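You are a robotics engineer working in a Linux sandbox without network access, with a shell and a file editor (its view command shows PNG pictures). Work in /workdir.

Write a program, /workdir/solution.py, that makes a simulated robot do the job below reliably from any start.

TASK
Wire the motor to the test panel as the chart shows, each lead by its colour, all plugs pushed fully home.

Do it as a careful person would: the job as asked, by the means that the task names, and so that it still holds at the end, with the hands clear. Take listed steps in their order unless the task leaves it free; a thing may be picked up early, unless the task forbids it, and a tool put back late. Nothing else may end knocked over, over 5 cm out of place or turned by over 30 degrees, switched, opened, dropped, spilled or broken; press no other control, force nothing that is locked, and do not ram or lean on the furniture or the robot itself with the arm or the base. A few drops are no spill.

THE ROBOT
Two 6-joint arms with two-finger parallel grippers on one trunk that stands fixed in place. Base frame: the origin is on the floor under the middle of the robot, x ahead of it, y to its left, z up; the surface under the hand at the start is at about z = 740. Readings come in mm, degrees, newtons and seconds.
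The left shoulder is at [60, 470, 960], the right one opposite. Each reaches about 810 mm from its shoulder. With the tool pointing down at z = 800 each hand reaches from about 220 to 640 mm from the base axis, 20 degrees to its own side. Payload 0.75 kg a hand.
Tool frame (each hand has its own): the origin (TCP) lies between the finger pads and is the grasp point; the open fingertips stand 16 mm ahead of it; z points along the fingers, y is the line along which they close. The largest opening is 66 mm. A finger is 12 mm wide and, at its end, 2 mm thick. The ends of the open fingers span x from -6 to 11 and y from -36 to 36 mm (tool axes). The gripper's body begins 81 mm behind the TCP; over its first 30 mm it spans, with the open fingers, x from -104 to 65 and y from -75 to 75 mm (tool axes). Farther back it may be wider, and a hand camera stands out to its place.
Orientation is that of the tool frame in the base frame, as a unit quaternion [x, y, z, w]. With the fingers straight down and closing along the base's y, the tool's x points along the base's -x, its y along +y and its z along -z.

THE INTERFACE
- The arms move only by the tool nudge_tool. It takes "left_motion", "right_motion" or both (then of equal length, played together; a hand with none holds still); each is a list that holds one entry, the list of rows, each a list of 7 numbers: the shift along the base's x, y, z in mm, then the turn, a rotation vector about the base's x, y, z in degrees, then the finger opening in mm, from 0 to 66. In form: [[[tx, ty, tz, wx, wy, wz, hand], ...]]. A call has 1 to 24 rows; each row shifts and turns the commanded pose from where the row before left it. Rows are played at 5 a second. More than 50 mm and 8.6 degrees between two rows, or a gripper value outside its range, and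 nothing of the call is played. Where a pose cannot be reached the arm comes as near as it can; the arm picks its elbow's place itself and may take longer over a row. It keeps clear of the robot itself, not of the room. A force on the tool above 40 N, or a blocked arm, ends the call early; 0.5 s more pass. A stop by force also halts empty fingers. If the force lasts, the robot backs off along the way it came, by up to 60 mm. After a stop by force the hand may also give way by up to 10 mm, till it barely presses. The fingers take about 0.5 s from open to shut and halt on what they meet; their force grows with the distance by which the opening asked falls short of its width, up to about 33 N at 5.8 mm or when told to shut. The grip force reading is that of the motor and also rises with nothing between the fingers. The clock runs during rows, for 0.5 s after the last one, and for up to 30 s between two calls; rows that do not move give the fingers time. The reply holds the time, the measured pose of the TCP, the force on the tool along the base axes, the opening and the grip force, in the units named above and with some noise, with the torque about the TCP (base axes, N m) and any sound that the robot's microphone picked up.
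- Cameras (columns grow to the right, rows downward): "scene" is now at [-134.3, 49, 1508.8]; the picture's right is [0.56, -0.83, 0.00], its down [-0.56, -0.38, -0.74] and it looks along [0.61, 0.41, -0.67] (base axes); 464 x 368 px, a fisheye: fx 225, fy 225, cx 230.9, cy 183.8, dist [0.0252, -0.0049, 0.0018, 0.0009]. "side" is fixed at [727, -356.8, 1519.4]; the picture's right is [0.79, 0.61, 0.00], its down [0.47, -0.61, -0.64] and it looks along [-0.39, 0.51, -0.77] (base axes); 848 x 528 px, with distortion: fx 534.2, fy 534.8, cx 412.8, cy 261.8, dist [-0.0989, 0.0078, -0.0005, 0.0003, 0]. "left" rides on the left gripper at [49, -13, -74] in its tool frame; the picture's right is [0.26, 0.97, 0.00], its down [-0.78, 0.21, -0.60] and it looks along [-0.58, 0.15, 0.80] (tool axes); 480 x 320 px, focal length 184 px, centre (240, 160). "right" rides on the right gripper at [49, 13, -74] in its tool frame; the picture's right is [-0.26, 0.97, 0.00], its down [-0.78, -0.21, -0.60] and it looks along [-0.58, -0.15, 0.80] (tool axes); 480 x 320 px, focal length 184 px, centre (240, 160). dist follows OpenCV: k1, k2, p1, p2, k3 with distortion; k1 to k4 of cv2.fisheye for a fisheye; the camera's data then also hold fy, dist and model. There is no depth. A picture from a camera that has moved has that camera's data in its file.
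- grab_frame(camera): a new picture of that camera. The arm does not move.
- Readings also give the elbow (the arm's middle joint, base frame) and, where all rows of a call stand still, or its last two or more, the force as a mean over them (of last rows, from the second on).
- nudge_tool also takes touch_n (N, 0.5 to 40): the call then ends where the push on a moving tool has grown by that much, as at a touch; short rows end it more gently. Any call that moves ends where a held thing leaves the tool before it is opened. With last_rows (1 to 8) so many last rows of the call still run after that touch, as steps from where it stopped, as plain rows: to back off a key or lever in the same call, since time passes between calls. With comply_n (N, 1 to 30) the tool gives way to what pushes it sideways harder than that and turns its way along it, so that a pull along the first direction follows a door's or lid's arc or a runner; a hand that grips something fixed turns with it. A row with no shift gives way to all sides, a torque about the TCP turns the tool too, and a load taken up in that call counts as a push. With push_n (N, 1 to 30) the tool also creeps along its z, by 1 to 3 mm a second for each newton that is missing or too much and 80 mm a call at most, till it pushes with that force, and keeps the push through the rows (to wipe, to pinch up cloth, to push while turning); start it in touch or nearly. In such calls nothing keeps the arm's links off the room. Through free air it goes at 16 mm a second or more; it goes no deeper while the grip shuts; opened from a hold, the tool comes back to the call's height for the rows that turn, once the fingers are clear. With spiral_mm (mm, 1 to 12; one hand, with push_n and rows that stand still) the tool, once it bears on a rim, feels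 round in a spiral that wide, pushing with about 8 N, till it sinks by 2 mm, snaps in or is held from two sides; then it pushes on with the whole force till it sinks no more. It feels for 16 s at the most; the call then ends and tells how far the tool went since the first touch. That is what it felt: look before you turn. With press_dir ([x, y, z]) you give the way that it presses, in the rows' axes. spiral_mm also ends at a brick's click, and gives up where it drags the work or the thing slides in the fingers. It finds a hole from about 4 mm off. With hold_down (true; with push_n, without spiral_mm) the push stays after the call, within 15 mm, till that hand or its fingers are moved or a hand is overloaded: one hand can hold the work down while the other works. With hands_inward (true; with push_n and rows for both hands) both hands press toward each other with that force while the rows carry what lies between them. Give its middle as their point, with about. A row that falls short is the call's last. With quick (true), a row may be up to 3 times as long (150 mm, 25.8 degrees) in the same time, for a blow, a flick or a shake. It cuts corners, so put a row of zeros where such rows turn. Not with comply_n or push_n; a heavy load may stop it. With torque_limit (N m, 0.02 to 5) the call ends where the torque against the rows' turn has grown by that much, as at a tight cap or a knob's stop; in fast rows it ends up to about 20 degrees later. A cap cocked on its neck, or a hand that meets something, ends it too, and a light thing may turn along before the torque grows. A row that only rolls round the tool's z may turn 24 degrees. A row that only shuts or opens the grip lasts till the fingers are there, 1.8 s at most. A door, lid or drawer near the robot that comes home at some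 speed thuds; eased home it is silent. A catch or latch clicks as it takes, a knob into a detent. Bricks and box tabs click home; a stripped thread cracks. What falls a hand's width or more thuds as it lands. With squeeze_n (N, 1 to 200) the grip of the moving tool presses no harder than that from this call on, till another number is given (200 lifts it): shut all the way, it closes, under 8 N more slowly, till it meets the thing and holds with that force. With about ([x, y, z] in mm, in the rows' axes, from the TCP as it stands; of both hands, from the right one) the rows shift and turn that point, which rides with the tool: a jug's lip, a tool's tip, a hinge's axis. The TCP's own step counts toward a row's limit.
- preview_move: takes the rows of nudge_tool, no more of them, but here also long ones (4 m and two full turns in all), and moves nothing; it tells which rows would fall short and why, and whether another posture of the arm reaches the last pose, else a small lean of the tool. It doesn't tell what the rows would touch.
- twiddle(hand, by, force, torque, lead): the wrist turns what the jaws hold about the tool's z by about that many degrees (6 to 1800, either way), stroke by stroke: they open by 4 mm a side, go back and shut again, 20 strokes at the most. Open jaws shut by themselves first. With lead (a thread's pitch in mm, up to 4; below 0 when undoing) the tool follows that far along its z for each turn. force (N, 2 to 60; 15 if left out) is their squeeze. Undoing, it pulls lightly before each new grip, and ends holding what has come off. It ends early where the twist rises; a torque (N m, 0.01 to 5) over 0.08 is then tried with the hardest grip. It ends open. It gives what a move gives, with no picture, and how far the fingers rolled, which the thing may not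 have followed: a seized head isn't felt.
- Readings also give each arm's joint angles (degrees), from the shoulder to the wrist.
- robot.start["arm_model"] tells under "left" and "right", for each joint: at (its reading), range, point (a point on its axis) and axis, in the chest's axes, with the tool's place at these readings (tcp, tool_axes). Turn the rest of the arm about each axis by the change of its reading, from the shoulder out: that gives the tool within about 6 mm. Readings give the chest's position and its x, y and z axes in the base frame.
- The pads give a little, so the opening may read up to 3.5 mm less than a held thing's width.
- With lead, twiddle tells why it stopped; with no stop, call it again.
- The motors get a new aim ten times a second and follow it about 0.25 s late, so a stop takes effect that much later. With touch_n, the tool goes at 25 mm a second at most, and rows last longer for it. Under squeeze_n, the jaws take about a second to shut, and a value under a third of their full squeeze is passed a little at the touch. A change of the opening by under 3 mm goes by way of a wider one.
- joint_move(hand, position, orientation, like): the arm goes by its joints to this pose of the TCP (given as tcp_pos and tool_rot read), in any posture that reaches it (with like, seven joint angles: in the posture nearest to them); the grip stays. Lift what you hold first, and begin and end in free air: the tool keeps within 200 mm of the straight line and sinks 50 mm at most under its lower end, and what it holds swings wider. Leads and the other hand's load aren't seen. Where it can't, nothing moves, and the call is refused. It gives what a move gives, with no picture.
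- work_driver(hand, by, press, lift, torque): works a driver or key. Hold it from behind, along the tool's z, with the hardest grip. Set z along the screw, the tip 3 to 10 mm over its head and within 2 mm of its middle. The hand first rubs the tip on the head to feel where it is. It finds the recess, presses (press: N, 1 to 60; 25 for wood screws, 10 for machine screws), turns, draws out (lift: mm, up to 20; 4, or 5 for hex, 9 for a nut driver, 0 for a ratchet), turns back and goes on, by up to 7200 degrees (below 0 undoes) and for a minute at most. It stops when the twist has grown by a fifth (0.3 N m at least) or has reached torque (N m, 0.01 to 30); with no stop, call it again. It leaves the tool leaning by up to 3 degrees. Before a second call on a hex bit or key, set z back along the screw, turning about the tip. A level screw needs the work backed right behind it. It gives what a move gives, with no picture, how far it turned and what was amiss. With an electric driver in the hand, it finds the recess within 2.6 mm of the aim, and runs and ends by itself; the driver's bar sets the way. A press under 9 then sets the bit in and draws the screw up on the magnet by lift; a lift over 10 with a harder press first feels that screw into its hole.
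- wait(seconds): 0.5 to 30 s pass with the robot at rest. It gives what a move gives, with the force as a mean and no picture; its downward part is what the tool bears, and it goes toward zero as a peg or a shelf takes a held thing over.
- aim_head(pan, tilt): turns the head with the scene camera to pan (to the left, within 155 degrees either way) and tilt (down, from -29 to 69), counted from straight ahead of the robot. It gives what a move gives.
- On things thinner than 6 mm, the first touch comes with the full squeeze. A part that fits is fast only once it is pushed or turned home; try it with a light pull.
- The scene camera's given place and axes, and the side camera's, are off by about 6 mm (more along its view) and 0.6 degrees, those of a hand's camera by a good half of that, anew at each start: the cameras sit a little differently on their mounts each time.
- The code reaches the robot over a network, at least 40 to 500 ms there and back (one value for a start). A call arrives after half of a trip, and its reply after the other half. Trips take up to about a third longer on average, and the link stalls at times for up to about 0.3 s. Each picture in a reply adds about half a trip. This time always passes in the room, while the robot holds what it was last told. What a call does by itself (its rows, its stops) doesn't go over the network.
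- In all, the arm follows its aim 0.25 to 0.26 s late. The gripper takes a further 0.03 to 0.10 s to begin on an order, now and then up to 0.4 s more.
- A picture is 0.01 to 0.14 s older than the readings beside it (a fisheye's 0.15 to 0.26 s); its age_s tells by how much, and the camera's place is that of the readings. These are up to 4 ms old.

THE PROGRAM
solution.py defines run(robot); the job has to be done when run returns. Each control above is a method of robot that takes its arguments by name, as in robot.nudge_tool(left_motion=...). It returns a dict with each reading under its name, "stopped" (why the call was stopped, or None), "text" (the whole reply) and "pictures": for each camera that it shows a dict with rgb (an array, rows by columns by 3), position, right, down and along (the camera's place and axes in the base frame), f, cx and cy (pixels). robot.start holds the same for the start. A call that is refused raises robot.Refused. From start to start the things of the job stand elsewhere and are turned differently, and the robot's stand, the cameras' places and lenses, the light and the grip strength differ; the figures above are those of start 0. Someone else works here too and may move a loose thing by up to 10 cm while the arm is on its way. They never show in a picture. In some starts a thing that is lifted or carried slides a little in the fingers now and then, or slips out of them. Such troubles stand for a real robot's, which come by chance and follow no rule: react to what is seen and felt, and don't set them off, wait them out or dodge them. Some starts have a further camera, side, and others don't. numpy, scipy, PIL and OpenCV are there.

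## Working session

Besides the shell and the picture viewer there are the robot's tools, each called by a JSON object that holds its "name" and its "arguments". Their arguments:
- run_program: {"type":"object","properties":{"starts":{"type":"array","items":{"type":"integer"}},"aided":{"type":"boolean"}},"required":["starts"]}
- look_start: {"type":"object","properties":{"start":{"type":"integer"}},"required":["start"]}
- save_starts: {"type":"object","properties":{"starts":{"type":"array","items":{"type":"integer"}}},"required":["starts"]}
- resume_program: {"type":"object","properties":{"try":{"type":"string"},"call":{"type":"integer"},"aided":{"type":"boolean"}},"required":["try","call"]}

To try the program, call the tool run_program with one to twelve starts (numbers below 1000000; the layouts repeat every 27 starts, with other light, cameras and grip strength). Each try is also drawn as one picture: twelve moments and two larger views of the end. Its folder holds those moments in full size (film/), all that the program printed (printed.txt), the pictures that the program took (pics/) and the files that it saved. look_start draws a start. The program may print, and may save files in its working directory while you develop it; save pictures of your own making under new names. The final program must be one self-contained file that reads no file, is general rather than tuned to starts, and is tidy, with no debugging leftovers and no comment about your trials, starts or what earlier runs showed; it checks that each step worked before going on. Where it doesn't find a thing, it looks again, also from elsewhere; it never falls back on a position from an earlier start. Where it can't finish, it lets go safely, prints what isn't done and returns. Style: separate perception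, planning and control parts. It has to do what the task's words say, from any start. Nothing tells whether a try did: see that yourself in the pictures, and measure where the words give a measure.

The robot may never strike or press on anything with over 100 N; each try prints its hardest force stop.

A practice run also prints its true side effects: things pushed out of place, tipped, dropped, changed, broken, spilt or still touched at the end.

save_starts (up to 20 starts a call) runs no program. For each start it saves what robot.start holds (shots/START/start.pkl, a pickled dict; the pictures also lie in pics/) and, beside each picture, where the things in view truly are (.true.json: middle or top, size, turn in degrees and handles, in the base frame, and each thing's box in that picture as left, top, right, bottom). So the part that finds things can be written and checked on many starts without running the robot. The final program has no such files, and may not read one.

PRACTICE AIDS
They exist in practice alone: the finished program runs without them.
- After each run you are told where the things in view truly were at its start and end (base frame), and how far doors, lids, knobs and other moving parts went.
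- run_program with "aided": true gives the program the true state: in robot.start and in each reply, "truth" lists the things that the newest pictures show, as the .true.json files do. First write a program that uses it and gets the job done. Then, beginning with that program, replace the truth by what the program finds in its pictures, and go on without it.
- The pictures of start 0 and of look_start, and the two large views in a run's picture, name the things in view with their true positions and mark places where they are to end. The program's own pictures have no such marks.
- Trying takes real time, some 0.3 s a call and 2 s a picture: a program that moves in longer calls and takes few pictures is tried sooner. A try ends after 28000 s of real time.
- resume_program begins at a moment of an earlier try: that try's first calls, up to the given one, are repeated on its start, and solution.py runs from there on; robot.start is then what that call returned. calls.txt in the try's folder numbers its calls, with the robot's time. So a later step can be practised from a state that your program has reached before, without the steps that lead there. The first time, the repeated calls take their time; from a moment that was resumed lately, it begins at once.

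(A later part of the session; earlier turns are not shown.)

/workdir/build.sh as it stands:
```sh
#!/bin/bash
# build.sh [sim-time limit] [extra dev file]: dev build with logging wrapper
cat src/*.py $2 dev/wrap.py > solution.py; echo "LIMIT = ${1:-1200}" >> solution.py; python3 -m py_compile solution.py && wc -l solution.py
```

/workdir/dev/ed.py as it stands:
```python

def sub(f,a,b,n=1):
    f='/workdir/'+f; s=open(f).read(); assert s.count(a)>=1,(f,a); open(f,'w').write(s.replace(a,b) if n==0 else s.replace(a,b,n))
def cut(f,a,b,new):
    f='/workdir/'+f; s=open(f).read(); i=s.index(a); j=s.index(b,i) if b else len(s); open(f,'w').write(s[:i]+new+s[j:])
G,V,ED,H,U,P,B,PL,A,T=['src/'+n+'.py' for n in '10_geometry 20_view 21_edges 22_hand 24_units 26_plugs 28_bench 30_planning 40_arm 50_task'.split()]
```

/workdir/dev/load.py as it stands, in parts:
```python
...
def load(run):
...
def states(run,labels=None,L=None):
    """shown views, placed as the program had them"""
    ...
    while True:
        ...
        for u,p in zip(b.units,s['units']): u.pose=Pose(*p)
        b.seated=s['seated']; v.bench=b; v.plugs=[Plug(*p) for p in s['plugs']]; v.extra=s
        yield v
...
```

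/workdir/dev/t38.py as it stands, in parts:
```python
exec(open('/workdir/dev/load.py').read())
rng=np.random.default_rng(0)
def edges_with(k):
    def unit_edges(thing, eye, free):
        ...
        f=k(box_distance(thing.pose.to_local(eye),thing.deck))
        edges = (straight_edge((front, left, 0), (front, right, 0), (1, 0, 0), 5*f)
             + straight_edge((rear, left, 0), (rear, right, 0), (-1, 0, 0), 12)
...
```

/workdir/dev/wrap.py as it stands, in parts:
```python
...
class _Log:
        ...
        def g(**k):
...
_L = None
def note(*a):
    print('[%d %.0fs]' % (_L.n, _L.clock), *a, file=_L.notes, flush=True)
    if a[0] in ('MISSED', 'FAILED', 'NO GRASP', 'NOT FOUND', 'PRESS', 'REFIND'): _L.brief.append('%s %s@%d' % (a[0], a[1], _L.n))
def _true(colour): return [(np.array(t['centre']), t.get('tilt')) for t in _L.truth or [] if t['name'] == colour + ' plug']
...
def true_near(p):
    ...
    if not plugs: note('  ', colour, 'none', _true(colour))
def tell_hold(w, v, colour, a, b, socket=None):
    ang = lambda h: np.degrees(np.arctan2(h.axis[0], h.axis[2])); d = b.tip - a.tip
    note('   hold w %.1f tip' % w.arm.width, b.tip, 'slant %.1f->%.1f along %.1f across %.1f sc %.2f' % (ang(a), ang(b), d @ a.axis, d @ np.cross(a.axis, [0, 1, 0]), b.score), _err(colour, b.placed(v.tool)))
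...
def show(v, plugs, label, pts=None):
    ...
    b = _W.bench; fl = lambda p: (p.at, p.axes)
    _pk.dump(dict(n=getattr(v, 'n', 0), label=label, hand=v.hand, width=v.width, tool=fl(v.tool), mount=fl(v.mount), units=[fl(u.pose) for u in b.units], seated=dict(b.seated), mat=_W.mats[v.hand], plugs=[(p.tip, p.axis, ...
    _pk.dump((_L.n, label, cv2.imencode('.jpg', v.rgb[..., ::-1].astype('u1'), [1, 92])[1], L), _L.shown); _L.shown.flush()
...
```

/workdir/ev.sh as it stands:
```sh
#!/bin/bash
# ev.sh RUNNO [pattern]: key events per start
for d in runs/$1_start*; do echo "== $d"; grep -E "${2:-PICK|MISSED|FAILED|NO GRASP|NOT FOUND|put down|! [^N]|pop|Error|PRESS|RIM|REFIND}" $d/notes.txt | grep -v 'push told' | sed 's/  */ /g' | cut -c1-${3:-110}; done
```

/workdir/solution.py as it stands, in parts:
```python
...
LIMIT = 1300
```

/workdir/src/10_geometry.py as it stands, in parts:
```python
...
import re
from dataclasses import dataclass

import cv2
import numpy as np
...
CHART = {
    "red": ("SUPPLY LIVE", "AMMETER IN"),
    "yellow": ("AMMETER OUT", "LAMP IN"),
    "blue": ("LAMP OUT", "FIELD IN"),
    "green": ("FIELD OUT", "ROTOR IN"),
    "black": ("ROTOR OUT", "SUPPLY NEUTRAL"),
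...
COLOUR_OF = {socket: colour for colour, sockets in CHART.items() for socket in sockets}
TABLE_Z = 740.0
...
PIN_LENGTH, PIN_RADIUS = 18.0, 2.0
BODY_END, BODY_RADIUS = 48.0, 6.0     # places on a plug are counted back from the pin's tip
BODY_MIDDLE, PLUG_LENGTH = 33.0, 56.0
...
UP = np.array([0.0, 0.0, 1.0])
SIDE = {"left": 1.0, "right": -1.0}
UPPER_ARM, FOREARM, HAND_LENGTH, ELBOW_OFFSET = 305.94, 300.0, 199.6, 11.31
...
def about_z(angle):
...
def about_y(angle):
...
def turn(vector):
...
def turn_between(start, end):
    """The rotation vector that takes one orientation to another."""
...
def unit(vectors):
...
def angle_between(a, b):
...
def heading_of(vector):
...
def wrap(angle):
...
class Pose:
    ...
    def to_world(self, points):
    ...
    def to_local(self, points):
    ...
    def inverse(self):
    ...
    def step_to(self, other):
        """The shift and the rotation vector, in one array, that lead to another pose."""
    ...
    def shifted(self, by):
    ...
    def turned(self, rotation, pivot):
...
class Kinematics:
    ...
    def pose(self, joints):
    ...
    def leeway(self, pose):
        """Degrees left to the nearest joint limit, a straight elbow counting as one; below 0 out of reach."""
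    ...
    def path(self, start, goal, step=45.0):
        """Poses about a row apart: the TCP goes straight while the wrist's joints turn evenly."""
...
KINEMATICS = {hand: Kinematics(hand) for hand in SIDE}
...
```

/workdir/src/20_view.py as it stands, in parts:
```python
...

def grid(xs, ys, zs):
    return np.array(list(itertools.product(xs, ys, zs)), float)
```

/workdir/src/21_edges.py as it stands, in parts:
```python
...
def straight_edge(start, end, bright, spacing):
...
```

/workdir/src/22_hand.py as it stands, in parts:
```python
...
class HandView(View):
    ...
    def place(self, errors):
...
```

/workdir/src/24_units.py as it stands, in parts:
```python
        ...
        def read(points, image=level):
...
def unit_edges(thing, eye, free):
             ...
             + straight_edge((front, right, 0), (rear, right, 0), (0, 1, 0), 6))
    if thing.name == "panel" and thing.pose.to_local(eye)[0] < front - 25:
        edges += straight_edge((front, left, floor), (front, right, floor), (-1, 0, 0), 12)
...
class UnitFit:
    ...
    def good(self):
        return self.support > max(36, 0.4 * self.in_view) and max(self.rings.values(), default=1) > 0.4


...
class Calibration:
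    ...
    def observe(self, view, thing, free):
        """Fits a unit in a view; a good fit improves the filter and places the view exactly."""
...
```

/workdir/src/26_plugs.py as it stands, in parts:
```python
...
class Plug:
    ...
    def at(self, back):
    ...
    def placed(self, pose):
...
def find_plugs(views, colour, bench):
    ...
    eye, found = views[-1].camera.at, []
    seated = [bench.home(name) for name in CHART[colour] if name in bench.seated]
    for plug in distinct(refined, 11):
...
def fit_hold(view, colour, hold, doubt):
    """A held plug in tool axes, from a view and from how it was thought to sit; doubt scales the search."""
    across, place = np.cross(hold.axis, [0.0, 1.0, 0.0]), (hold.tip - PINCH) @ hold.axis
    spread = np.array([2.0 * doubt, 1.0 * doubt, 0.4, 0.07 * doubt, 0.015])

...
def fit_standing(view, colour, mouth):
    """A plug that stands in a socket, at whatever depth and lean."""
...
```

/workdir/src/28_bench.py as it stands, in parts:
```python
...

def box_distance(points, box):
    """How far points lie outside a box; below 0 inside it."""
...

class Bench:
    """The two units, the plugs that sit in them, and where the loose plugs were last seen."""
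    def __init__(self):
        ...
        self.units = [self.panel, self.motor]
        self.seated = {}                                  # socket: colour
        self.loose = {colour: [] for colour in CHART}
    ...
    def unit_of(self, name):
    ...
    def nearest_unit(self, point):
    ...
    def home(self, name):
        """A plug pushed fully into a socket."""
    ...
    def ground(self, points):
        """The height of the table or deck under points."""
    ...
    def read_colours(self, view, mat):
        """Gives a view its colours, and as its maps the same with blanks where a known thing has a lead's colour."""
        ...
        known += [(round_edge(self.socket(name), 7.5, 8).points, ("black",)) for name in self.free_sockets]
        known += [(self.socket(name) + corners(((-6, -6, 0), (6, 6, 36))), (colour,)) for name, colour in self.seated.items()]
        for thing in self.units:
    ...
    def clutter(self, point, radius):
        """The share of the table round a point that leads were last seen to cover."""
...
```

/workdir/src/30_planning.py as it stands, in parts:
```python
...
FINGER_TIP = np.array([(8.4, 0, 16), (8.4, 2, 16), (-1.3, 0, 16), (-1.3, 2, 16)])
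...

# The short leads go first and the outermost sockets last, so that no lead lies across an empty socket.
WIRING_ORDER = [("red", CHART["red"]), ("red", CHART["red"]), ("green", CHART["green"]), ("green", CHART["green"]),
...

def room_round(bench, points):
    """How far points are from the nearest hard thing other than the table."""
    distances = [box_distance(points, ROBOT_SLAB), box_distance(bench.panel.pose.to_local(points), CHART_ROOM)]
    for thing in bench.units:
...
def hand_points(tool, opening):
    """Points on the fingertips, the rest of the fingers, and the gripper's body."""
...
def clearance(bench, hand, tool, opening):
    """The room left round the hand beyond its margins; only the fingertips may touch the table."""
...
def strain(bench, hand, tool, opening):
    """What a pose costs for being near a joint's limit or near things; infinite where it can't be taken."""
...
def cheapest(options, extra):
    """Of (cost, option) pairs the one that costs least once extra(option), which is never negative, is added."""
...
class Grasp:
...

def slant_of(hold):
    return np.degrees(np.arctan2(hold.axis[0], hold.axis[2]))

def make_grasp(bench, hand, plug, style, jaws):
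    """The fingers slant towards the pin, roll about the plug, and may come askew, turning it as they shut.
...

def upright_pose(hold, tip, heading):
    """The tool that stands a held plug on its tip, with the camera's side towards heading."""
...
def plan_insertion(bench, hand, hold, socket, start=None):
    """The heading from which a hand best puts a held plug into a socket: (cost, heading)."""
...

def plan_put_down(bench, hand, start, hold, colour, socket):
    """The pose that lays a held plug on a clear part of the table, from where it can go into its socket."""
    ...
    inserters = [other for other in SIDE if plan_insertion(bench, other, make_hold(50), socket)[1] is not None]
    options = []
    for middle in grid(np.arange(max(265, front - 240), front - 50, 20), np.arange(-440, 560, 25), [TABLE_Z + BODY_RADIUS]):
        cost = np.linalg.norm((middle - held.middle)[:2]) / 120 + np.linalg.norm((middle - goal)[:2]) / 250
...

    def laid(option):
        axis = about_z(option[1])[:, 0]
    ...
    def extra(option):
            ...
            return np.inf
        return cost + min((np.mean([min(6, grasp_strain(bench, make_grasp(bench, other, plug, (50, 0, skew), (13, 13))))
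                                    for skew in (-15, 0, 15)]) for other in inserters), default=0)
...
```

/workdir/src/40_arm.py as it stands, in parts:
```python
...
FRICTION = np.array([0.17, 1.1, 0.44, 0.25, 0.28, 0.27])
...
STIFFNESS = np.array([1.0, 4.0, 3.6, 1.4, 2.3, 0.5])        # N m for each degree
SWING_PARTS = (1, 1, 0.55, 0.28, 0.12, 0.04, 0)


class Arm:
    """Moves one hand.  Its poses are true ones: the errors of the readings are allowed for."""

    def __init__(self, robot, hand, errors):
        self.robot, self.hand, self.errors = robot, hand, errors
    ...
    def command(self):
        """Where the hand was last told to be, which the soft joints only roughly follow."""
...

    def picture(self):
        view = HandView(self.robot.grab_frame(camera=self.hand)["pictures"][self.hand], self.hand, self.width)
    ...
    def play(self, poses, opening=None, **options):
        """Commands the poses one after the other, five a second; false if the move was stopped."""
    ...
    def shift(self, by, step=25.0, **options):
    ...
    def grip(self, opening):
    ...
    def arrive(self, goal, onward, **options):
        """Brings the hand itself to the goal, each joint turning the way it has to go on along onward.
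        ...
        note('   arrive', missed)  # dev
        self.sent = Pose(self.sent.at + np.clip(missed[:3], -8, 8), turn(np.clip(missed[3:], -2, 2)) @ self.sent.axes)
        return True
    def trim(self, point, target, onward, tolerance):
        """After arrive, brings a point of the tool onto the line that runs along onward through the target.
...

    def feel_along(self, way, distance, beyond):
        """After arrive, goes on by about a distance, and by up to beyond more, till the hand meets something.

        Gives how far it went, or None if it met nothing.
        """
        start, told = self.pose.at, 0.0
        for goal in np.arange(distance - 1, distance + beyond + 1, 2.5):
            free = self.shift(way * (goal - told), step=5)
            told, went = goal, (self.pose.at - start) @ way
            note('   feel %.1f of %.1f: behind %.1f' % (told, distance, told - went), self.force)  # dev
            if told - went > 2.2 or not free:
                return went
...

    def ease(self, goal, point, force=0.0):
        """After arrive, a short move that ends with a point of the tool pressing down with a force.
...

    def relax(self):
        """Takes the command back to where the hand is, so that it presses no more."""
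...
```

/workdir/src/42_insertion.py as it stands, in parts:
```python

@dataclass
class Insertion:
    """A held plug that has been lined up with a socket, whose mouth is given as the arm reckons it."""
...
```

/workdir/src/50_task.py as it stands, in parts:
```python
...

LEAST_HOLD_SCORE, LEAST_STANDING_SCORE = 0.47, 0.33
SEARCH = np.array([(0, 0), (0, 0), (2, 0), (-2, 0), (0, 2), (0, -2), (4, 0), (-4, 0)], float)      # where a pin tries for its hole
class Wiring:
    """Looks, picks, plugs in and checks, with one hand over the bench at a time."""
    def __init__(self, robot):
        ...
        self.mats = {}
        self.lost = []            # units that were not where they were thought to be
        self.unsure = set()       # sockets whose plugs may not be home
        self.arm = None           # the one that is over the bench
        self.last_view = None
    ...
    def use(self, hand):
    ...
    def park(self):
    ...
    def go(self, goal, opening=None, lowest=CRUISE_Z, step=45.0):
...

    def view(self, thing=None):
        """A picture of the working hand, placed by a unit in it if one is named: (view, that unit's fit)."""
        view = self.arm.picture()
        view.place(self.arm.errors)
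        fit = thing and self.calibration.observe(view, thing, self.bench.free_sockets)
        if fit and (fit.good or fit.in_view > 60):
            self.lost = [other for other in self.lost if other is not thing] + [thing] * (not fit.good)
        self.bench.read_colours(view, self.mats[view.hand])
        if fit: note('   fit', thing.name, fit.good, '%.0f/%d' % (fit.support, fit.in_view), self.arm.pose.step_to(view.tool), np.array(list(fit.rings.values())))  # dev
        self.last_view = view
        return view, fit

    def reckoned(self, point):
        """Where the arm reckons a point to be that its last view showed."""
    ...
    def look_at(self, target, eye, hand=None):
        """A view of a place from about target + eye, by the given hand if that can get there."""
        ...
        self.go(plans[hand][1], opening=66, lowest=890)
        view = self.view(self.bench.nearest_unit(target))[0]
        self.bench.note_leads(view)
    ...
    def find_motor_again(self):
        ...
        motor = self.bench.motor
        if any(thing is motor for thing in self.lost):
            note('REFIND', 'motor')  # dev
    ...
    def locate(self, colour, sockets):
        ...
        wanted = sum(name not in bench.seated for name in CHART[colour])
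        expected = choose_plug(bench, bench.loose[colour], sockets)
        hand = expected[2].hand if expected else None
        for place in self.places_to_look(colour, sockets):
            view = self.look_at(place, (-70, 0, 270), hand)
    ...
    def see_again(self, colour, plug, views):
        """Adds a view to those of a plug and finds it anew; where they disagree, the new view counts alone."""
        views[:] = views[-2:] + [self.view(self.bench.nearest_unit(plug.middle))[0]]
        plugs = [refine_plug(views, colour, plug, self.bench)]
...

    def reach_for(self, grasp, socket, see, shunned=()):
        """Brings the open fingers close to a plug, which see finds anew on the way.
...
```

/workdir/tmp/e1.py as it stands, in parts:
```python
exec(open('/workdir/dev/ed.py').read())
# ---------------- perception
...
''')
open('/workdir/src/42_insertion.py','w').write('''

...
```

View /workdir/tmp/a.png

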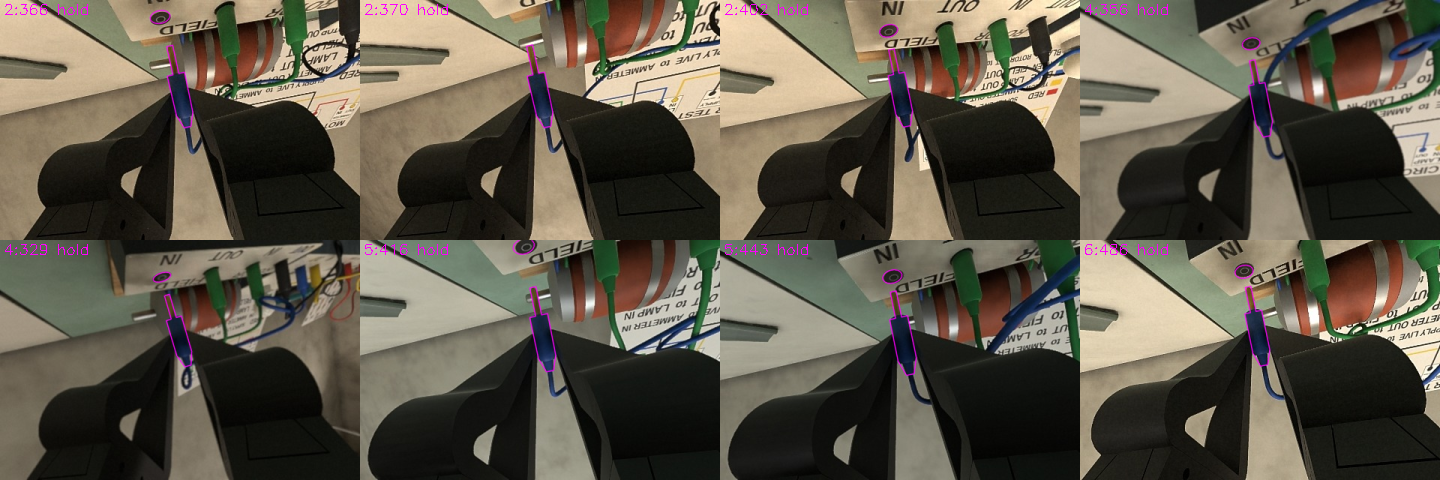

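```bash
cd /workdir && cat > tmp/e.py <<'EOF'
exec(open('/workdir/dev/ed.py').read())
I='src/42_insertion.py'
# ---- units
cut(U,'    edges = (straight_edge((front, left, 0)','    if thing.name == "panel" and thing.pose.to_local(eye)','''    spacing = 5.5 * min(1, box_distance(thing.pose.to_local(eye), thing.deck) / 220)
    edges = (straight_edge((front, left, 0), (front, right, 0), (1, 0, 0), spacing)
             + straight_edge((rear, left, 0), (rear, right, 0), (-1, 0, 0), 12)
             + straight_edge((front, left, 0), (rear, left, 0), (0, -1, 0), spacing)
             + straight_edge((front, right, 0), (rear, right, 0), (0, 1, 0), spacing))
''')
sub(U,'''max(self.rings.values(), default=1) > 0.4
''','''max(self.rings.values(), default=1) > 0.35

    @property
    def absent(self):
        return self.support < 0.3 * self.in_view or max(self.rings.values(), default=1) < 0.18
''')
cut(B,'def box_distance','class Bench','')
sub(G,'''@dataclass
class Pose:''','''def grid(xs, ys, zs):
    return np.array(list(itertools.product(xs, ys, zs)), float)


def corners(box):
    return grid(*zip(*box))


def box_distance(points, box):
    """How far points lie outside a box; below 0 inside it."""
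    outside = np.maximum(np.array(box[0]) - points, points - np.array(box[1]))
    return np.linalg.norm(np.maximum(outside, 0), axis=-1) + np.minimum(outside.max(axis=-1), 0)


@dataclass
class Pose:''')
cut(V,'\n\ndef grid(',None,'')
sub(P,'0.07 * doubt, 0.015])','0.07 * doubt, 0.02])')
# ---- planning
cut(PL,'JAWS = ','PARKED','''HOVER = 11.0                  # of a pin over its socket, while they are lined up

# Where a plug can be taken: how near to its tip the fingertips come there, and its radius.  It is taken by
# the pin or the neck only to draw it out of a corner.
PARTS = {"body": (28.0, BODY_RADIUS), "pin": (3.0, PIN_RADIUS), "neck": (51.0, 2.5)}
GAPS = {(6, 6): 0.0, (3, 3): 0.8, (6, 1): 1.2, (1, 6): 1.2}        # between a plug and the open fingers, and their costs
''')
cut(PL,'# The short leads go first','\n\ndef room_round','''# In this order no lead that is plugged in at both ends passes over an empty socket.
WIRING_ORDER = [CHART["red"], CHART["red"], CHART["green"], CHART["green"], ("ROTOR OUT",), ("LAMP OUT",), ("FIELD IN",),
                ("LAMP IN",), ("SUPPLY NEUTRAL",), ("AMMETER OUT",)]
''')
cut(PL,'@dataclass\nclass Grasp','def slant_of','''class Style(NamedTuple):
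    """The fingers slant towards the pin, roll about the plug, and may come askew, turning it as they shut."""
    hand: str
    part: str = "body"
    slant: float = 50
    roll: float = 0
    skew: float = 0
    gaps: tuple = (6, 6)


@dataclass
class Grasp:
    style: Style
    plug: Plug
    tool: Pose
    hold: Plug                # the plug in tool axes
    opening: float
    depth: float              # of the fingertips beyond the plug's axis
    onward: np.ndarray        # the way the hand comes in
    grounded: bool            # whether the fingertips then stand on what the plug lies on


def make_hold(slant, depth=BODY_RADIUS, part="body"):
    """A plug at slant degrees to the fingers, whose tips reach depth beyond its axis."""
    axis = about_y(slant)[:, 2]
    through = -about_y(slant)[:, 0]
    return Plug(axis * ((FINGER_TIP @ axis).max() + PARTS[part][0]) + through * ((FINGER_TIP @ through).max() - depth), axis)


''')
cut(PL,'def make_grasp','def upright_pose','''def make_grasp(bench, plug, style):
    """The deepest grasp of that style that the fingertips have room for, or None."""
    closing = turn(plug.axis * style.roll) @ plug.right
    over = np.cross(closing, plug.axis)
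    axes = turn(over * style.skew) @ np.array([over, closing, plug.axis]).T @ about_y(-style.slant)
    width = 2 * PARTS[style.part][1]
    for depth in np.arange(7.0, 1.4, -0.5):
        hold = make_hold(style.slant, depth, style.part)
        hold.tip[1] = (style.gaps[1] - style.gaps[0]) / 2
        tool = Pose(plug.middle - axes @ hold.middle, axes)
        tips = np.concatenate([hand_points(tool, width + more)[0] for more in (-2, sum(style.gaps))])
        height = tips[:8, 2].min() - bench.ground(plug.middle)
        if height > 0.45 and room_round(bench, tips).min() > 0.3:
            onward = unit(-UP + axes[:, 1] * axes[2, 1] + axes[:, 2] * abs(plug.axis[2]) * 1.5)
            return Grasp(style, plug, tool, hold, width + sum(style.gaps), depth, onward, height < 2.2)
    return None


def grasp_strain(bench, grasp):
    """What a grasp costs for being shallow or awkward; infinite where it can't be made."""
    cost = 0.0 if grasp else np.inf
    for back in (0, 25, 65):
        if cost == np.inf:
            return cost
        cost = max(cost, strain(bench, grasp.style.hand, grasp.tool.shifted(-grasp.onward * back), grasp.opening))
    return cost + max(0, 3.5 - grasp.depth) * PARTS[grasp.style.part][1] / 2


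def grasp_styles(bench, hand, plug, socket):
    """The ways to take a plug, as (cost, style); those after which it has to be laid down and taken anew cost most."""
    lying = plug.middle[2] - bench.ground(plug.middle) < BODY_RADIUS + 5
    rolls = (0, 12, -12, 22, -22, 30, -30) if lying else range(-90, 91, 15)
    holds = {("body", slant): 8 + abs(slant - 80) / 40 for slant in (34, 42, 50, 56, 62, 75, 90, 105, 120, 140)}
    for (part, slant), cost in holds.items():
        if slant < 65:
            holds[part, slant] = min(cost, abs(slant - 50) / 7 + plan_insertion(bench, hand, make_hold(slant), socket)[0])
    holds |= {("pin", 90): 8, ("pin", 115): 8.5, ("neck", 90): 9, ("neck", 60): 9}
    for (part, slant), roll, skew, gaps in itertools.product(holds, rolls, (0, 12, -12, 24, -24), GAPS):
        radius = PARTS[part][1]
        cost = holds[part, slant] + (roll / (16 if lying else 70)) ** 2 * radius / BODY_RADIUS + GAPS[gaps]
        if part == "body":
            cost += (skew / 18) ** 2 + sum(max(0, radius + gap + 3 - room) for gap, room in zip(gaps, plug.room)) / 2
        if part == "body" or not skew:
            yield cost + 2 * (part != "body"), Style(hand, part, slant, roll, skew, gaps)


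def plan_grasp(bench, plug, socket, hands=tuple(SIDE), failed=(), like=None):
    """The best grasp of a plug that is bound for a socket: (cost, grasp).

    It is unlike the styles that have failed, and close to the pose like if one is given.
    """
    options = [(cost + sum(2.5 * (style.part == old.part) + 2 * (style[:-1] == old[:-1]) for old in failed), style)
               for hand in hands for cost, style in grasp_styles(bench, hand, plug, socket)]

    def extra(style):
        grasp = make_grasp(bench, plug, style)
        return grasp_strain(bench, grasp) + (np.linalg.norm(turn_between(like.axes, grasp.tool.axes)) / 8 if grasp and like else 0)

    cost, style = cheapest(options, extra)
    return cost, style and make_grasp(bench, plug, style)


def choose_plug(bench, plugs, sockets, failed=()):
    """Which socket to fill, and by which grasp of which plug; the lead's other plug should be dragged little."""
    best = np.inf, (None, None)
    for plug, socket in itertools.product(plugs, sockets):
        cost, grasp = plan_grasp(bench, plug, socket, failed=failed)
        cost = cost / 3 + 6 * plug.buried + 15 * max(0, 0.52 - plug.score)
        for other in plugs:
            if other is not plug:
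                cost += np.linalg.norm((other.at(110.0) - bench.socket(socket))[:2]) / 50
                cost += max(0, 70 - room_round(bench, other.middle)) / 15
        if cost < best[0]:
            best = cost, (socket, grasp)
    return best[1]


''')
cut(PL,'    options = []\n    for middle in grid(np.arange(max(265','    def laid(option)','''
    def place_cost(middle):
        cost = np.linalg.norm((middle - held.middle)[:2]) / 120 + np.linalg.norm((middle - goal)[:2]) / 250
        for anchor in anchors:
            slack = max(125, *(np.linalg.norm((place - anchor)[:2]) + 15 for place in (held.middle, goal)))
            cost += max(0, np.linalg.norm((middle - anchor)[:2]) - slack) / 8
        return cost + max(0, 70 - room_round(bench, middle)) / 20

    places = grid(np.arange(max(265, front - 240), front - 50, 20), np.arange(-440, 560, 25), [TABLE_Z + BODY_RADIUS])
    options = []
    for middle in sorted(places, key=place_cost)[:120]:
        cost = place_cost(middle) + 25 * bench.clutter(middle, 26)
        options += [(cost + abs(twist) / 80, (middle, heading_of(held.axis) + twist)) for twist in range(-160, 161, 20)]

''')
sub(PL,'make_grasp(bench, other, plug, (50, 0, skew), (13, 13))','make_grasp(bench, plug, Style(other, skew=skew))')
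sub(G,'from dataclasses import dataclass\n','from dataclasses import dataclass\nfrom typing import NamedTuple\n')
# ---- arm
cut(A,'    def ease(','    def relax','''    def ease(self, goal, point, force=0.0, stir=0.0):
        """After arrive, a short move that ends with a point of the tool pressing down with a force.

        Each joint is told its angle at the goal, what its friction takes if it has to turn, and its share of the
        force.  With stir, the wrist then circles by so many degrees.
        """
        joints = self.kinematics.joints(goal)
        urge = np.clip((joints - self.kinematics.joints(self.pose)) / 0.22, -1, 1)
        drops = [goal.to_world(point)[2] - self.kinematics.pose(joints + nudge).to_world(point)[2] for nudge in np.eye(6)]
        aim = self.kinematics.pose(joints + FRICTION * urge + force * np.degrees(drops) / 1000 / STIFFNESS)
        circles = [aim.turned(turn(aim.axes @ about_z(60 * step)[:, 0] * stir * size), aim.to_world(-UP * HAND_LENGTH))
                   for step, size in enumerate(STIR_PARTS)]
        return self.play(self.kinematics.path(self.command, aim, 3.0) + (circles if stir else []))

''')
sub(A,'0.12, 0.04, 0)\n','0.12, 0.04, 0)\nSTIR_PARTS = (0.6, 0.8, 1, 1, 1, 1, 1, 1, 0.8, 0.7, 0.6, 0.5, 0.3, 0)\n')
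sub(A,'''    def picture(self):''','''    def holds(self, part="body"):
        """Whether the shut fingers stand about as far apart as that part of a plug is thick."""
        return self.opening == 0 and self.width > 1 and abs(self.width + PAD_GIVE - 2 * PARTS[part][1]) < 3

    def picture(self):''')
sub(A,'\n\n\nclass Arm:','\nPAD_GIVE = 1.5\n\n\nclass Arm:')
open('/workdir/'+I,'w').write('''

NEAR_SIDE = np.array([0.8, 0.0])        # the slanted hand urges a pin ahead as it presses, so it aims a little short


@dataclass
class Insertion:
    """A plug in the hand and in line with a socket, whose mouth is given as the arm reckons it."""
    arm: Arm
    hold: Plug
    mouth: np.ndarray
    heading: float

    def __post_init__(self):
        self.idle, self.heard = self.arm.force[2], len(self.arm.sounds)

    @property
    def offset(self):
        """Of the pin's tip from the mouth: towards the heading, across it, and up."""
        return (self.arm.pose.to_world(self.hold.tip) - self.mouth) @ about_z(self.heading)

    @property
    def depth(self):
        return -self.offset[2]

    @property
    def sunk(self):
        """Whether the hand has gone farther than the plug can have."""
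        return self.depth > min(PIN_LENGTH + 7, self.hold.tip @ self.hold.axis - (FINGER_TIP @ self.hold.axis).max() - 1)

    @property
    def snapped(self):
        return self.arm.sounds[self.heard:][-1:] == ["snap"]

    def move(self, aside, depth, force=0.0, stir=0.0):
        tip = self.mouth + about_z(self.heading) @ [*aside, -depth]
        free = self.arm.ease(upright_pose(self.hold, tip, self.heading), self.hold.tip, force, stir)
        note('   move', np.array([*aside, depth, force]), 'at', self.offset, 'F', self.arm.force @ about_z(self.heading), true_near(self.mouth), 'stir' * bool(stir))  # dev
        return free

    def enter(self, aside):
        """Lowers the pin lightly onto the socket, and stirs it if it stands on the rim; true if it slides in."""
        aside = aside + NEAR_SIDE
        if not self.move(aside, -4):
            return False
        self.idle = (self.idle + self.arm.force[2]) / 2
        aim = aside - 0.4 * (self.offset[:2] - aside)
        for depth, force, stir in ((3, 0, 0), (7, 1, 0), (7, 2, 0.75), (7, 4, 1.1)):
            if not self.move(aim, depth, force, stir) or self.depth < -3:
                return False
            if self.depth > 4.2:
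                return True
            aim = aim - 0.4 * np.clip(self.offset[:2] - aside, -1.5, 1.5)
        return False

    def seat(self):
        """Pushes the plug on, harder step by step and always in line, and rocks it if it binds; true once it snaps."""
        rocking, bias = [(1.5, 0), (-1.5, 0), (0, 1.5), (0, -1.5), (0, 0)], np.zeros(2)
        for _ in range(16):
            if self.snapped or self.sunk or not rocking:
                break
            pressure = max(0.0, self.arm.force[2] - self.idle)
            bias = np.clip(bias - 0.4 * self.offset[:2], -3, 3)
            depth = self.depth + (4 if self.depth < 8 else 2.5)
            if not self.move(bias + (rocking.pop() if pressure > 15 else 0), depth, min(pressure + 3, 22)):
                break
        self.arm.relax()
        return self.snapped

    def regrip(self, depth):
        """Takes the plug anew, free of strain, as it stands by itself at a depth; true if it is there."""
        self.arm.grip(21)
        self.hold = make_hold(slant_of(self.hold))
        self.move((0, 0), depth)
        self.move(-0.5 * self.offset[:2], depth)
        self.arm.grip(0)
        self.hold = Plug(self.mouth - UP * depth, -UP).placed(self.arm.pose.inverse())
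        note('REGRIP', '', self.arm.width, self.hold.tip, true_near(self.mouth))  # dev
        return self.arm.holds()

    def withdraw(self):
        """Draws the pin back in line, harder step by step; true once it is clear of the socket."""
        for force in (2, 4, 7, 10, 14, 18, 18):
            self.move((0, 0), min(self.depth, PIN_LENGTH) - 8, -force)
            if self.depth < -4:
                return True
        return False
''')
EOF
python3 tmp/e.py && sed -n 1,30p src/28_bench.py | head -12
```

```text
# ======================================================================================
# Perception: what is known of the bench
# ======================================================================================

class Bench:
    """The two units, the plugs that sit in them, and where the loose plugs were last seen."""

    def __init__(self):
        self.panel, self.motor = make_panel(), make_motor()
        self.units = [self.panel, self.motor]
```

```bash
cd /workdir && cat > tmp/e.py <<'EOF'
exec(open('/workdir/dev/ed.py').read())
cut(A,'    def feel_along','    def ease','''    def feel_along(self, way, distance, beyond):
        """After arrive, goes on by about a distance, and by up to beyond more; true if the hand met something."""
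        start, told = self.pose.at, 0.0
        for goal in np.arange(distance - 1, distance + beyond + 1, 2.5):
            free, told = self.shift(way * (goal - told), step=5), goal
            note('   feel %.1f of %.1f: behind %.1f' % (told, distance, told - (self.pose.at - start) @ way), self.force)  # dev
            if told - (self.pose.at - start) @ way > 2.2 or not free:
                return True
        return False

''')
sub(A,'np.clip(missed[:3], -8, 8)','np.clip(missed[:3], -12, 12)')
sub(T,'LEAST_HOLD_SCORE, LEAST_STANDING_SCORE = 0.47, 0.33','CLEARLY_SEEN, DIMLY_SEEN = 0.42, 0.25        # scores of a plug in a close view')
sub(T,'''        self.lost = []            # units that were not where they were thought to be
        self.unsure = set()       # sockets whose plugs may not be home
''','''        self.motor_lost = False   # it was not where it was thought to be
''')
cut(T,'    def view(self','    def reckoned','''    def view(self, thing=None):
        """A picture of the working hand, placed by a unit in it if one is named."""
        view = self.last_view = self.arm.picture()
        view.place(self.arm.errors)
        fit = thing and self.calibration.observe(view, thing, self.bench.free_sockets)
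        if fit and thing is self.bench.motor:
            self.motor_lost = fit.absent
        self.bench.read_colours(view, self.mats[view.hand])
        if fit: note('   fit', thing.name, fit.good, '%.0f/%d' % (fit.support, fit.in_view), self.arm.pose.step_to(view.tool), np.array(list(fit.rings.values())))  # dev
        return view

''')
sub(T,'view = self.view(self.bench.nearest_unit(target))[0]','view = self.view(self.bench.nearest_unit(target))')
sub(T,'if any(thing is motor for thing in self.lost):','if self.motor_lost:')
sub(T,'''        expected = choose_plug(bench, bench.loose[colour], sockets)
        hand = expected[2].hand if expected else None
''','''        expected = choose_plug(bench, bench.loose[colour], sockets)[1]
        hand = expected and expected.style.hand
''')
sub(T,'[self.view(self.bench.nearest_unit(plug.middle))[0]]','[self.view(self.bench.nearest_unit(plug.middle))]')
cut(T,'    def reach_for(',None,'''    def reach_for(self, grasp, socket, views, failed):
        """Brings the open fingers close to a plug, which is found anew on the way.

        Gives the grasp as the arm reckons it, or None.
        """
        self.use(grasp.style.hand)
        arm, standoff = self.arm, 70
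        if not self.go(grasp.tool.shifted(-grasp.onward * standoff + UP * 20), opening=44, lowest=880):
            return None
        for _ in range(5):
            aim = grasp.tool.shifted(-grasp.onward * standoff)
            arm.arrive(aim, grasp.onward, opening=44 if standoff > 30 else 28)
            plug = self.see_again(COLOUR_OF[socket], grasp.plug, views)
            renewed = plug and plan_grasp(self.bench, plug, socket, [arm.hand], failed, grasp.tool)[1]
            if not renewed:
                return None
            grasp, change = renewed, grasp.tool.step_to(renewed.tool)
            moved, twist = np.linalg.norm(change[:3]), np.linalg.norm(change[3:])
            note('   pick', tuple(grasp.style[1:]), grasp.depth, 'moved %.1f twist %.1f' % (moved, twist))  # dev
            if standoff < 30 and moved < 7 and twist < 9:
                grasp.plug = Plug(self.reckoned(plug.middle) + plug.axis * BODY_MIDDLE, plug.axis)
                return grasp
            standoff = 24
            if moved > 25 or twist > 30:
                standoff = 70
                arm.shift(UP * 30)
                self.go(grasp.tool.shifted(-grasp.onward * standoff + UP * 20), lowest=830)
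        return None

    def shut_on(self, grasp):
        """Shuts the fingers on the plug that they have reached for; gives how it should then sit in them."""
        arm, plug = self.arm, grasp.plug

        def ahead():
            return (plug.middle - arm.pose.to_world(grasp.hold.middle)) @ grasp.onward
        arm.opening = grasp.opening
        arm.trim(grasp.hold.middle, plug.middle - grasp.onward * 20, grasp.onward, 1.5)
        touched = arm.feel_along(grasp.onward, ahead(), 7 if grasp.grounded else 1)
        if touched and grasp.grounded and grasp.style.roll:        # the lower finger lets the hand sink as it closes in
            arm.shift(grasp.onward, opening=2 * PARTS[grasp.style.part][1] + 2.5)
        short = ahead() if touched and grasp.grounded and abs(ahead()) < 5 else 0
        note('   down', plug.middle - arm.pose.to_world(grasp.hold.middle), 'F', arm.force)  # dev
        if touched:
            arm.relax()
        if not arm.grip(0):
            arm.grip(0)
        held = plug.placed(arm.pose.shifted(grasp.onward * short).inverse())
        axis = unit(held.axis * [1, 0, 1])
        note('   shut', arm.width, 'F', arm.force, 'middle', held.middle)  # dev
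        return Plug(held.middle * [1, 0, 1] + axis * BODY_MIDDLE, axis)

    def pick(self, grasp):
        """Takes and lifts the plug that the fingers have reached for; gives how it should sit in them, or None."""
        arm, hold = self.arm, self.shut_on(grasp)
        if not arm.holds(grasp.style.part):
            arm.grip(grasp.opening)
        arm.shift(-grasp.onward * 38, step=10)
        if arm.holds(grasp.style.part):
            return hold
        arm.shift(UP * 30, opening=30)
        return None

    def see_hold(self, colour, hold, thing=None):
        """How a held plug sits now, from a view that may also be placed by a unit."""
        view = self.view(thing)
        seen = max((fit_hold(view, colour, hold, doubt) for doubt in (0.7, 3.0)),
                   key=lambda found: found.score - 0.005 * np.linalg.norm(found.tip - hold.tip))
        tell_hold(self, view, colour, hold, seen, thing)  # dev
        return seen

    def put_down(self, hold, socket):
        """Lays the held plug on the table, where it can be taken for its socket."""
        arm = self.arm
        tool = arm.width > 1 and plan_put_down(self.bench, arm.hand, arm.pose, hold, socket)
        note('put down', tool and (hold.placed(tool).middle, heading_of(hold.placed(tool).axis)))  # dev
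        if tool and self.go(tool.shifted(UP * 40), lowest=790, step=30):
            arm.arrive(tool.shifted(UP * 16), -UP)
            low = min(hold.placed(arm.pose).middle[2] - BODY_RADIUS, hand_points(arm.pose, 12)[0][:, 2].min())
            arm.feel_along(-UP, low - TABLE_Z, 1)
        self.bench.loose[COLOUR_OF[socket]] = [hold.placed(arm.pose)]
        arm.grip(26)
        arm.shift(UP * 50)

    # ---- plugging in

    def carry(self, hold, socket, by=(0, 0, 0)):
        """Brings a held plug upright well over its socket, or to a place off it in the unit's axes; true if it got there."""
        arm, bench = self.arm, self.bench
        heading = plan_insertion(bench, arm.hand, hold, socket, arm.pose)[1]
        note('insert', socket, heading)  # dev
        if heading is None:
            return False
        tool = upright_pose(hold, bench.socket(socket) + UP * 30 + bench.unit_of(socket).pose.axes @ by, heading)
        return (strain(bench, arm.hand, tool, 12) < np.inf and self.go(tool.shifted(UP * 15), lowest=tool.at[2] + 15, step=30)
                and arm.arrive(tool, -UP))

    def line_up(self, hold, socket):
        """Brings a held plug by sight close over its socket: (how it sits now, the insertion or None)."""
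        arm, bench, thing = self.arm, self.bench, self.bench.unit_of(socket)
        mouth = bench.socket(socket)
        for tilt in (4, 7, 7, 9):
            heading = plan_insertion(bench, arm.hand, hold, socket, arm.pose)[1]
            if heading is None or not arm.holds():
                break
            arm.arrive(upright_pose(hold, mouth + UP * HOVER, heading), -UP)
            hold = self.see_hold(COLOUR_OF[socket], hold, thing)
            if hold.score < DIMLY_SEEN or not arm.holds() or thing is bench.motor and self.motor_lost:
                break
            mouth = self.reckoned(bench.socket(socket))
            insertion = Insertion(arm, hold, mouth, heading)
            note('   miss', insertion.offset, 'tilt %.1f' % angle_between(hold.placed(arm.pose).axis, -UP))  # dev
            if np.linalg.norm(insertion.offset - UP * HOVER) < 6 and angle_between(hold.placed(arm.pose).axis, -UP) < tilt:
                return hold, insertion
        return hold, None

    def let_go(self):
        self.arm.grip(22)
        self.arm.shift(-self.arm.command.axes[:, 2] * 55, step=14)

    def see_standing(self, socket, view=None):
        """The plug that should stand in a socket, as a view shows it."""
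        view = view or self.view(self.bench.unit_of(socket))
        plug = fit_standing(view, COLOUR_OF[socket], self.bench.socket(socket))
        note('   standing', socket, 'rise %.1f' % (plug.tip - self.bench.home(socket).tip)[2], 'tilt %.0f sc %.2f' % (angle_between(plug.axis, -UP), plug.score), true_near(self.bench.socket(socket))); show(view, [plug], 'stand ' + socket)  # dev
        return plug

    def insert(self, hold, socket):
        """Carries a held plug to its socket and pushes it home, or else lays it down again."""
        arm, sidesteps = self.arm, [(-45, 70, 10), (-45, -70, 10)]
        hold = self.see_hold(COLOUR_OF[socket], hold) if arm.holds() else hold
        for aside in SEARCH if hold.score > CLEARLY_SEEN and self.carry(hold, socket) else ():
            hold, insertion = self.line_up(hold, socket)
            if not insertion:
                break
            if not insertion.enter(aside):
                note('RIM', socket)  # dev
                insertion.withdraw()
            elif insertion.drive_home() or not (arm.holds() and insertion.withdraw()):
                self.let_go()
                note('PUSHED', arm.hand, COLOUR_OF[socket], socket, insertion.snapped)  # dev
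                if insertion.snapped: self.see_standing(socket)  # dev
                if insertion.snapped or self.see_standing(socket).score > DIMLY_SEEN:
                    self.bench.seated.add(socket)
                return
            else:
                # Its own lead may have got under it; a swing to one side draws that off the socket.
                note('JAM', socket)  # dev
                hold = insertion.hold
                if not sidesteps:
                    break
                self.carry(hold, socket, sidesteps.pop())
                if not self.carry(hold, socket):
                    break
        self.put_down(hold, socket)

    def connect(self, sockets):
        """Gets a loose plug of their colour into one of the sockets."""
        colour, failed = COLOUR_OF[sockets[0]], []
        for _ in range(7):
            self.find_motor_again()
            plugs, views = self.locate(colour, sockets)
            socket, planned = choose_plug(self.bench, plugs, sockets, failed)
            if not planned:
                note('NO GRASP' if plugs else 'NOT FOUND', colour)  # dev
                return
            note('PICK', colour, socket, tuple(planned.style), planned.depth, planned.plug.middle)  # dev
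            grasp = self.reach_for(planned, socket, views, failed)
            hold = grasp and self.pick(grasp)
            if not hold:
                failed.append((grasp or planned).style)
                note('MISSED', colour)  # dev
                continue
            self.bench.loose[colour], failed = [plug for plug in plugs if plug is not planned.plug], []
            self.insert(hold, socket)
            if socket in self.bench.seated:
                note('HOME', colour, socket)  # dev
                return
            note('FAILED', colour, socket)  # dev
            if _L.clock > LIMIT: break  # dev

    # ---- checking

    def unlatched(self):
        """How many plugs in the sockets were not heard to snap home, or were heard to pop out again."""
        sounds = [sound for arm in self.arms.values() for sound in arm.sounds]
        return len(self.bench.seated) - sounds.count("snap") + sounds.count("pop")

    def press_home(self, socket):
        """Takes the plug that should stand in a socket and pushes it on; if none is felt there, the socket is free."""
        bench, hold = self.bench, make_hold(50)
        note('PRESS', socket)  # dev
        bench.seated.remove(socket)
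        (_, heading), hand = min(((plan_insertion(bench, hand, hold, socket), hand) for hand in SIDE), key=lambda plan: plan[0][0])
        bench.seated.add(socket)
        if heading is None:
            return
        tool = upright_pose(hold, bench.home(socket).tip, heading)
        tool = tool.shifted(-50 * tool.axes[:, 2])
        self.use(hand)
        if self.go(tool, opening=26) and self.arm.arrive(tool, -UP):
            depth = (bench.socket(socket) - self.see_standing(socket).tip)[2]
            insertion = Insertion(self.arm, hold, self.reckoned(bench.socket(socket)), heading)
            if insertion.regrip(np.clip(depth, 11, PIN_LENGTH - 2)):
                insertion.seat()
            else:
                bench.seated.remove(socket)
            self.let_go()

    def inspect(self):
        """Looks at every socket, and presses on the plugs that seem proud or missing, the most doubtful first."""
        bench, doubts = self.bench, {}
        for thing in bench.units:
            names = list(thing.sockets)
            for pair in zip(names[::2], names[1::2]):
                middle = np.mean([bench.socket(name) for name in pair], axis=0)
                view = self.look_at(middle + UP * 5, thing.pose.axes @ [-125, 0, 115], self.arm and self.arm.hand)
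                for name in bench.seated.intersection(pair if view else ()):
                    plug = self.see_standing(name, view)
                    doubts[name] = (plug.tip - bench.home(name).tip)[2] + 40 * max(0, CLEARLY_SEEN - plug.score)
        for name in sorted(doubts, key=doubts.get, reverse=True):
            if self.unlatched() > 0 or doubts[name] > 5:
                self.press_home(name)

    def wire(self):
        """Does the job; gives what is left undone."""
        if not self.survey():
            return ["the panel or the motor was not found"]
        for _ in range(3):
            for sockets in WIRING_ORDER:
                free = [name for name in sockets if name not in self.bench.seated]
                if _L.clock > LIMIT: break  # dev
                if free:
                    self.connect(free)
            self.inspect()
            if _L.clock > LIMIT: break  # dev
            if not self.bench.free_sockets:
                break
        self.park()
        return ([f"no {COLOUR_OF[name]} plug is in {name}" for name in self.bench.free_sockets]
                + ["a plug may not be fully home"] * (self.unlatched() > 0))


def run(robot):
    undone = Wiring(robot).wire()
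    print("Not done: " + "; ".join(undone) + "." if undone else "All ten plugs are home.")
''')
I='src/42_insertion.py'
sub(I,'''    def withdraw(self):''','''    def drive_home(self):
        """Seats a plug that has entered, in a new grip if it jams; true once it snaps."""
        if not self.seat() and self.depth > 10 and not self.sunk and self.regrip(min(self.depth, PIN_LENGTH - 2)):
            self.seat()
        return self.snapped

    def withdraw(self):''')
sub(B,'self.seated = {}                                  # socket: colour','self.seated = set()                               # the sockets that have their plugs')
sub(B,'(colour,)) for name, colour in self.seated.items()]','(COLOUR_OF[name],)) for name in self.seated]')
sub(PL,'def plan_put_down(bench, hand, start, hold, colour, socket):','def plan_put_down(bench, hand, start, hold, socket):')
sub(PL,'for name in CHART[colour] if name in bench.seated]','for name in CHART[COLOUR_OF[socket]] if name in bench.seated]')
W='dev/wrap.py'
sub(W,'seated=dict(b.seated)','seated=set(b.seated)')
sub(W,"def tell_hold(w, v, colour, a, b, socket=None):\n","def tell_hold(w, v, colour, a, b, thing=None):\n    socket = thing and min(thing.sockets, key=lambda n: np.linalg.norm(thing.socket(n) - b.placed(v.tool).tip))\n")
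sub(W,"'PRESS', 'REFIND')","'PRESS', 'REFIND', 'JAM', 'REGRIP')")
sub('dev/load.py',"b.seated=s['seated']","b.seated=set(s['seated'])",0)
EOF
python3 tmp/e.py && sed -i 's/PRESS|RIM|REFIND/PRESS|RIM|REFIND|JAM|REGRIP/' ev.sh && ./build.sh 1300 && cat > dev/t39.py <<'EOF'
exec(open('/workdir/dev/load.py').read())
for v in states('014_start1',['again']):
    if v.n in range(300,350):
        b=v.bench; p=v.plugs[0]; t=time.time(); c,g=plan_grasp(b,p,'FIELD IN'); 
        print(v.n,b.panel.pose.to_local(p.middle),p.axis,'%.1f'%c,g and tuple(g.style),g and g.depth,'%.1fs'%(time.time()-t))
        if g:
            t=time.time(); tool=plan_put_down(b,g.style.hand,g.tool.shifted(UP*35),g.hold,'FIELD IN'); q=g.hold.placed(tool); print('    ',b.panel.pose.to_local(q.middle),q.axis,'%.1fs'%(time.time()-t))
EOF
python3 dev/t39.py
```

```text
1992 solution.py
300 [ -31.67 -128.75  -29.58] [ 0.03  0.91 -0.41] 7.5 ('right', 'body', 50, -75, 24, (1, 6)) 4.0 3.9s
     [ -95.64 -214.36  -37.  ] [-0.13  0.99 -0.  ] 0.4s
314 [ -30.84 -122.68  -31.28] [-0.01  0.93 -0.36] 9.0 ('right', 'body', 50, -75, 24, (1, 6)) 3.0 4.5s
     [ -95.68 -214.29  -37.  ] [-0.15  0.99 -0.  ] 0.5s
316 [ -31.22 -121.45  -30.75] [ 0.    0.93 -0.37] 7.6 ('right', 'body', 50, -75, 24, (1, 6)) 3.5 6.1s
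     [ -95.55 -214.19  -37.  ] [-0.15  0.99 -0.  ] 0.5s
331 [ -31.65 -106.3   -33.92] [-0.07  0.96 -0.28] inf None None 17.5s
342 [ -31.58 -107.4   -33.95] [-0.07  0.96 -0.27] inf None None 17.7s
```

```bash
cd /workdir && cat > dev/t39.py <<'EOF'
exec(open('/workdir/dev/load.py').read())
for v in states('014_start1',['again']):
    if v.n in (331,):
        b=v.bench; p=v.plugs[0]; print(p.middle,p.axis,p.tip)
        for h in SIDE:
          for part,sl in (('body',50),('body',90),('pin',90),('pin',115),('neck',90),('neck',60)):
            for roll in (-22,-30,-40):
              for gaps in ((1,6),(6,1),(1,1)):
                g=make_grasp(b,p,Style(h,part,sl,roll,0,gaps))
                if g and h=='left': print(h,part,sl,roll,gaps,g.depth,'lee %.0f %.0f room %.1f'%(KINEMATICS[h].leeway(g.tool),KINEMATICS['right'].leeway(g.tool),clearance(b,h,g.tool,g.opening)))
EOF
python3 dev/t39.py; python3 pk.py f 1:296,316,331
```

```text
[429.07 142.68 749.08] [-0.07  0.96 -0.28] [426.76 174.31 739.97]
```

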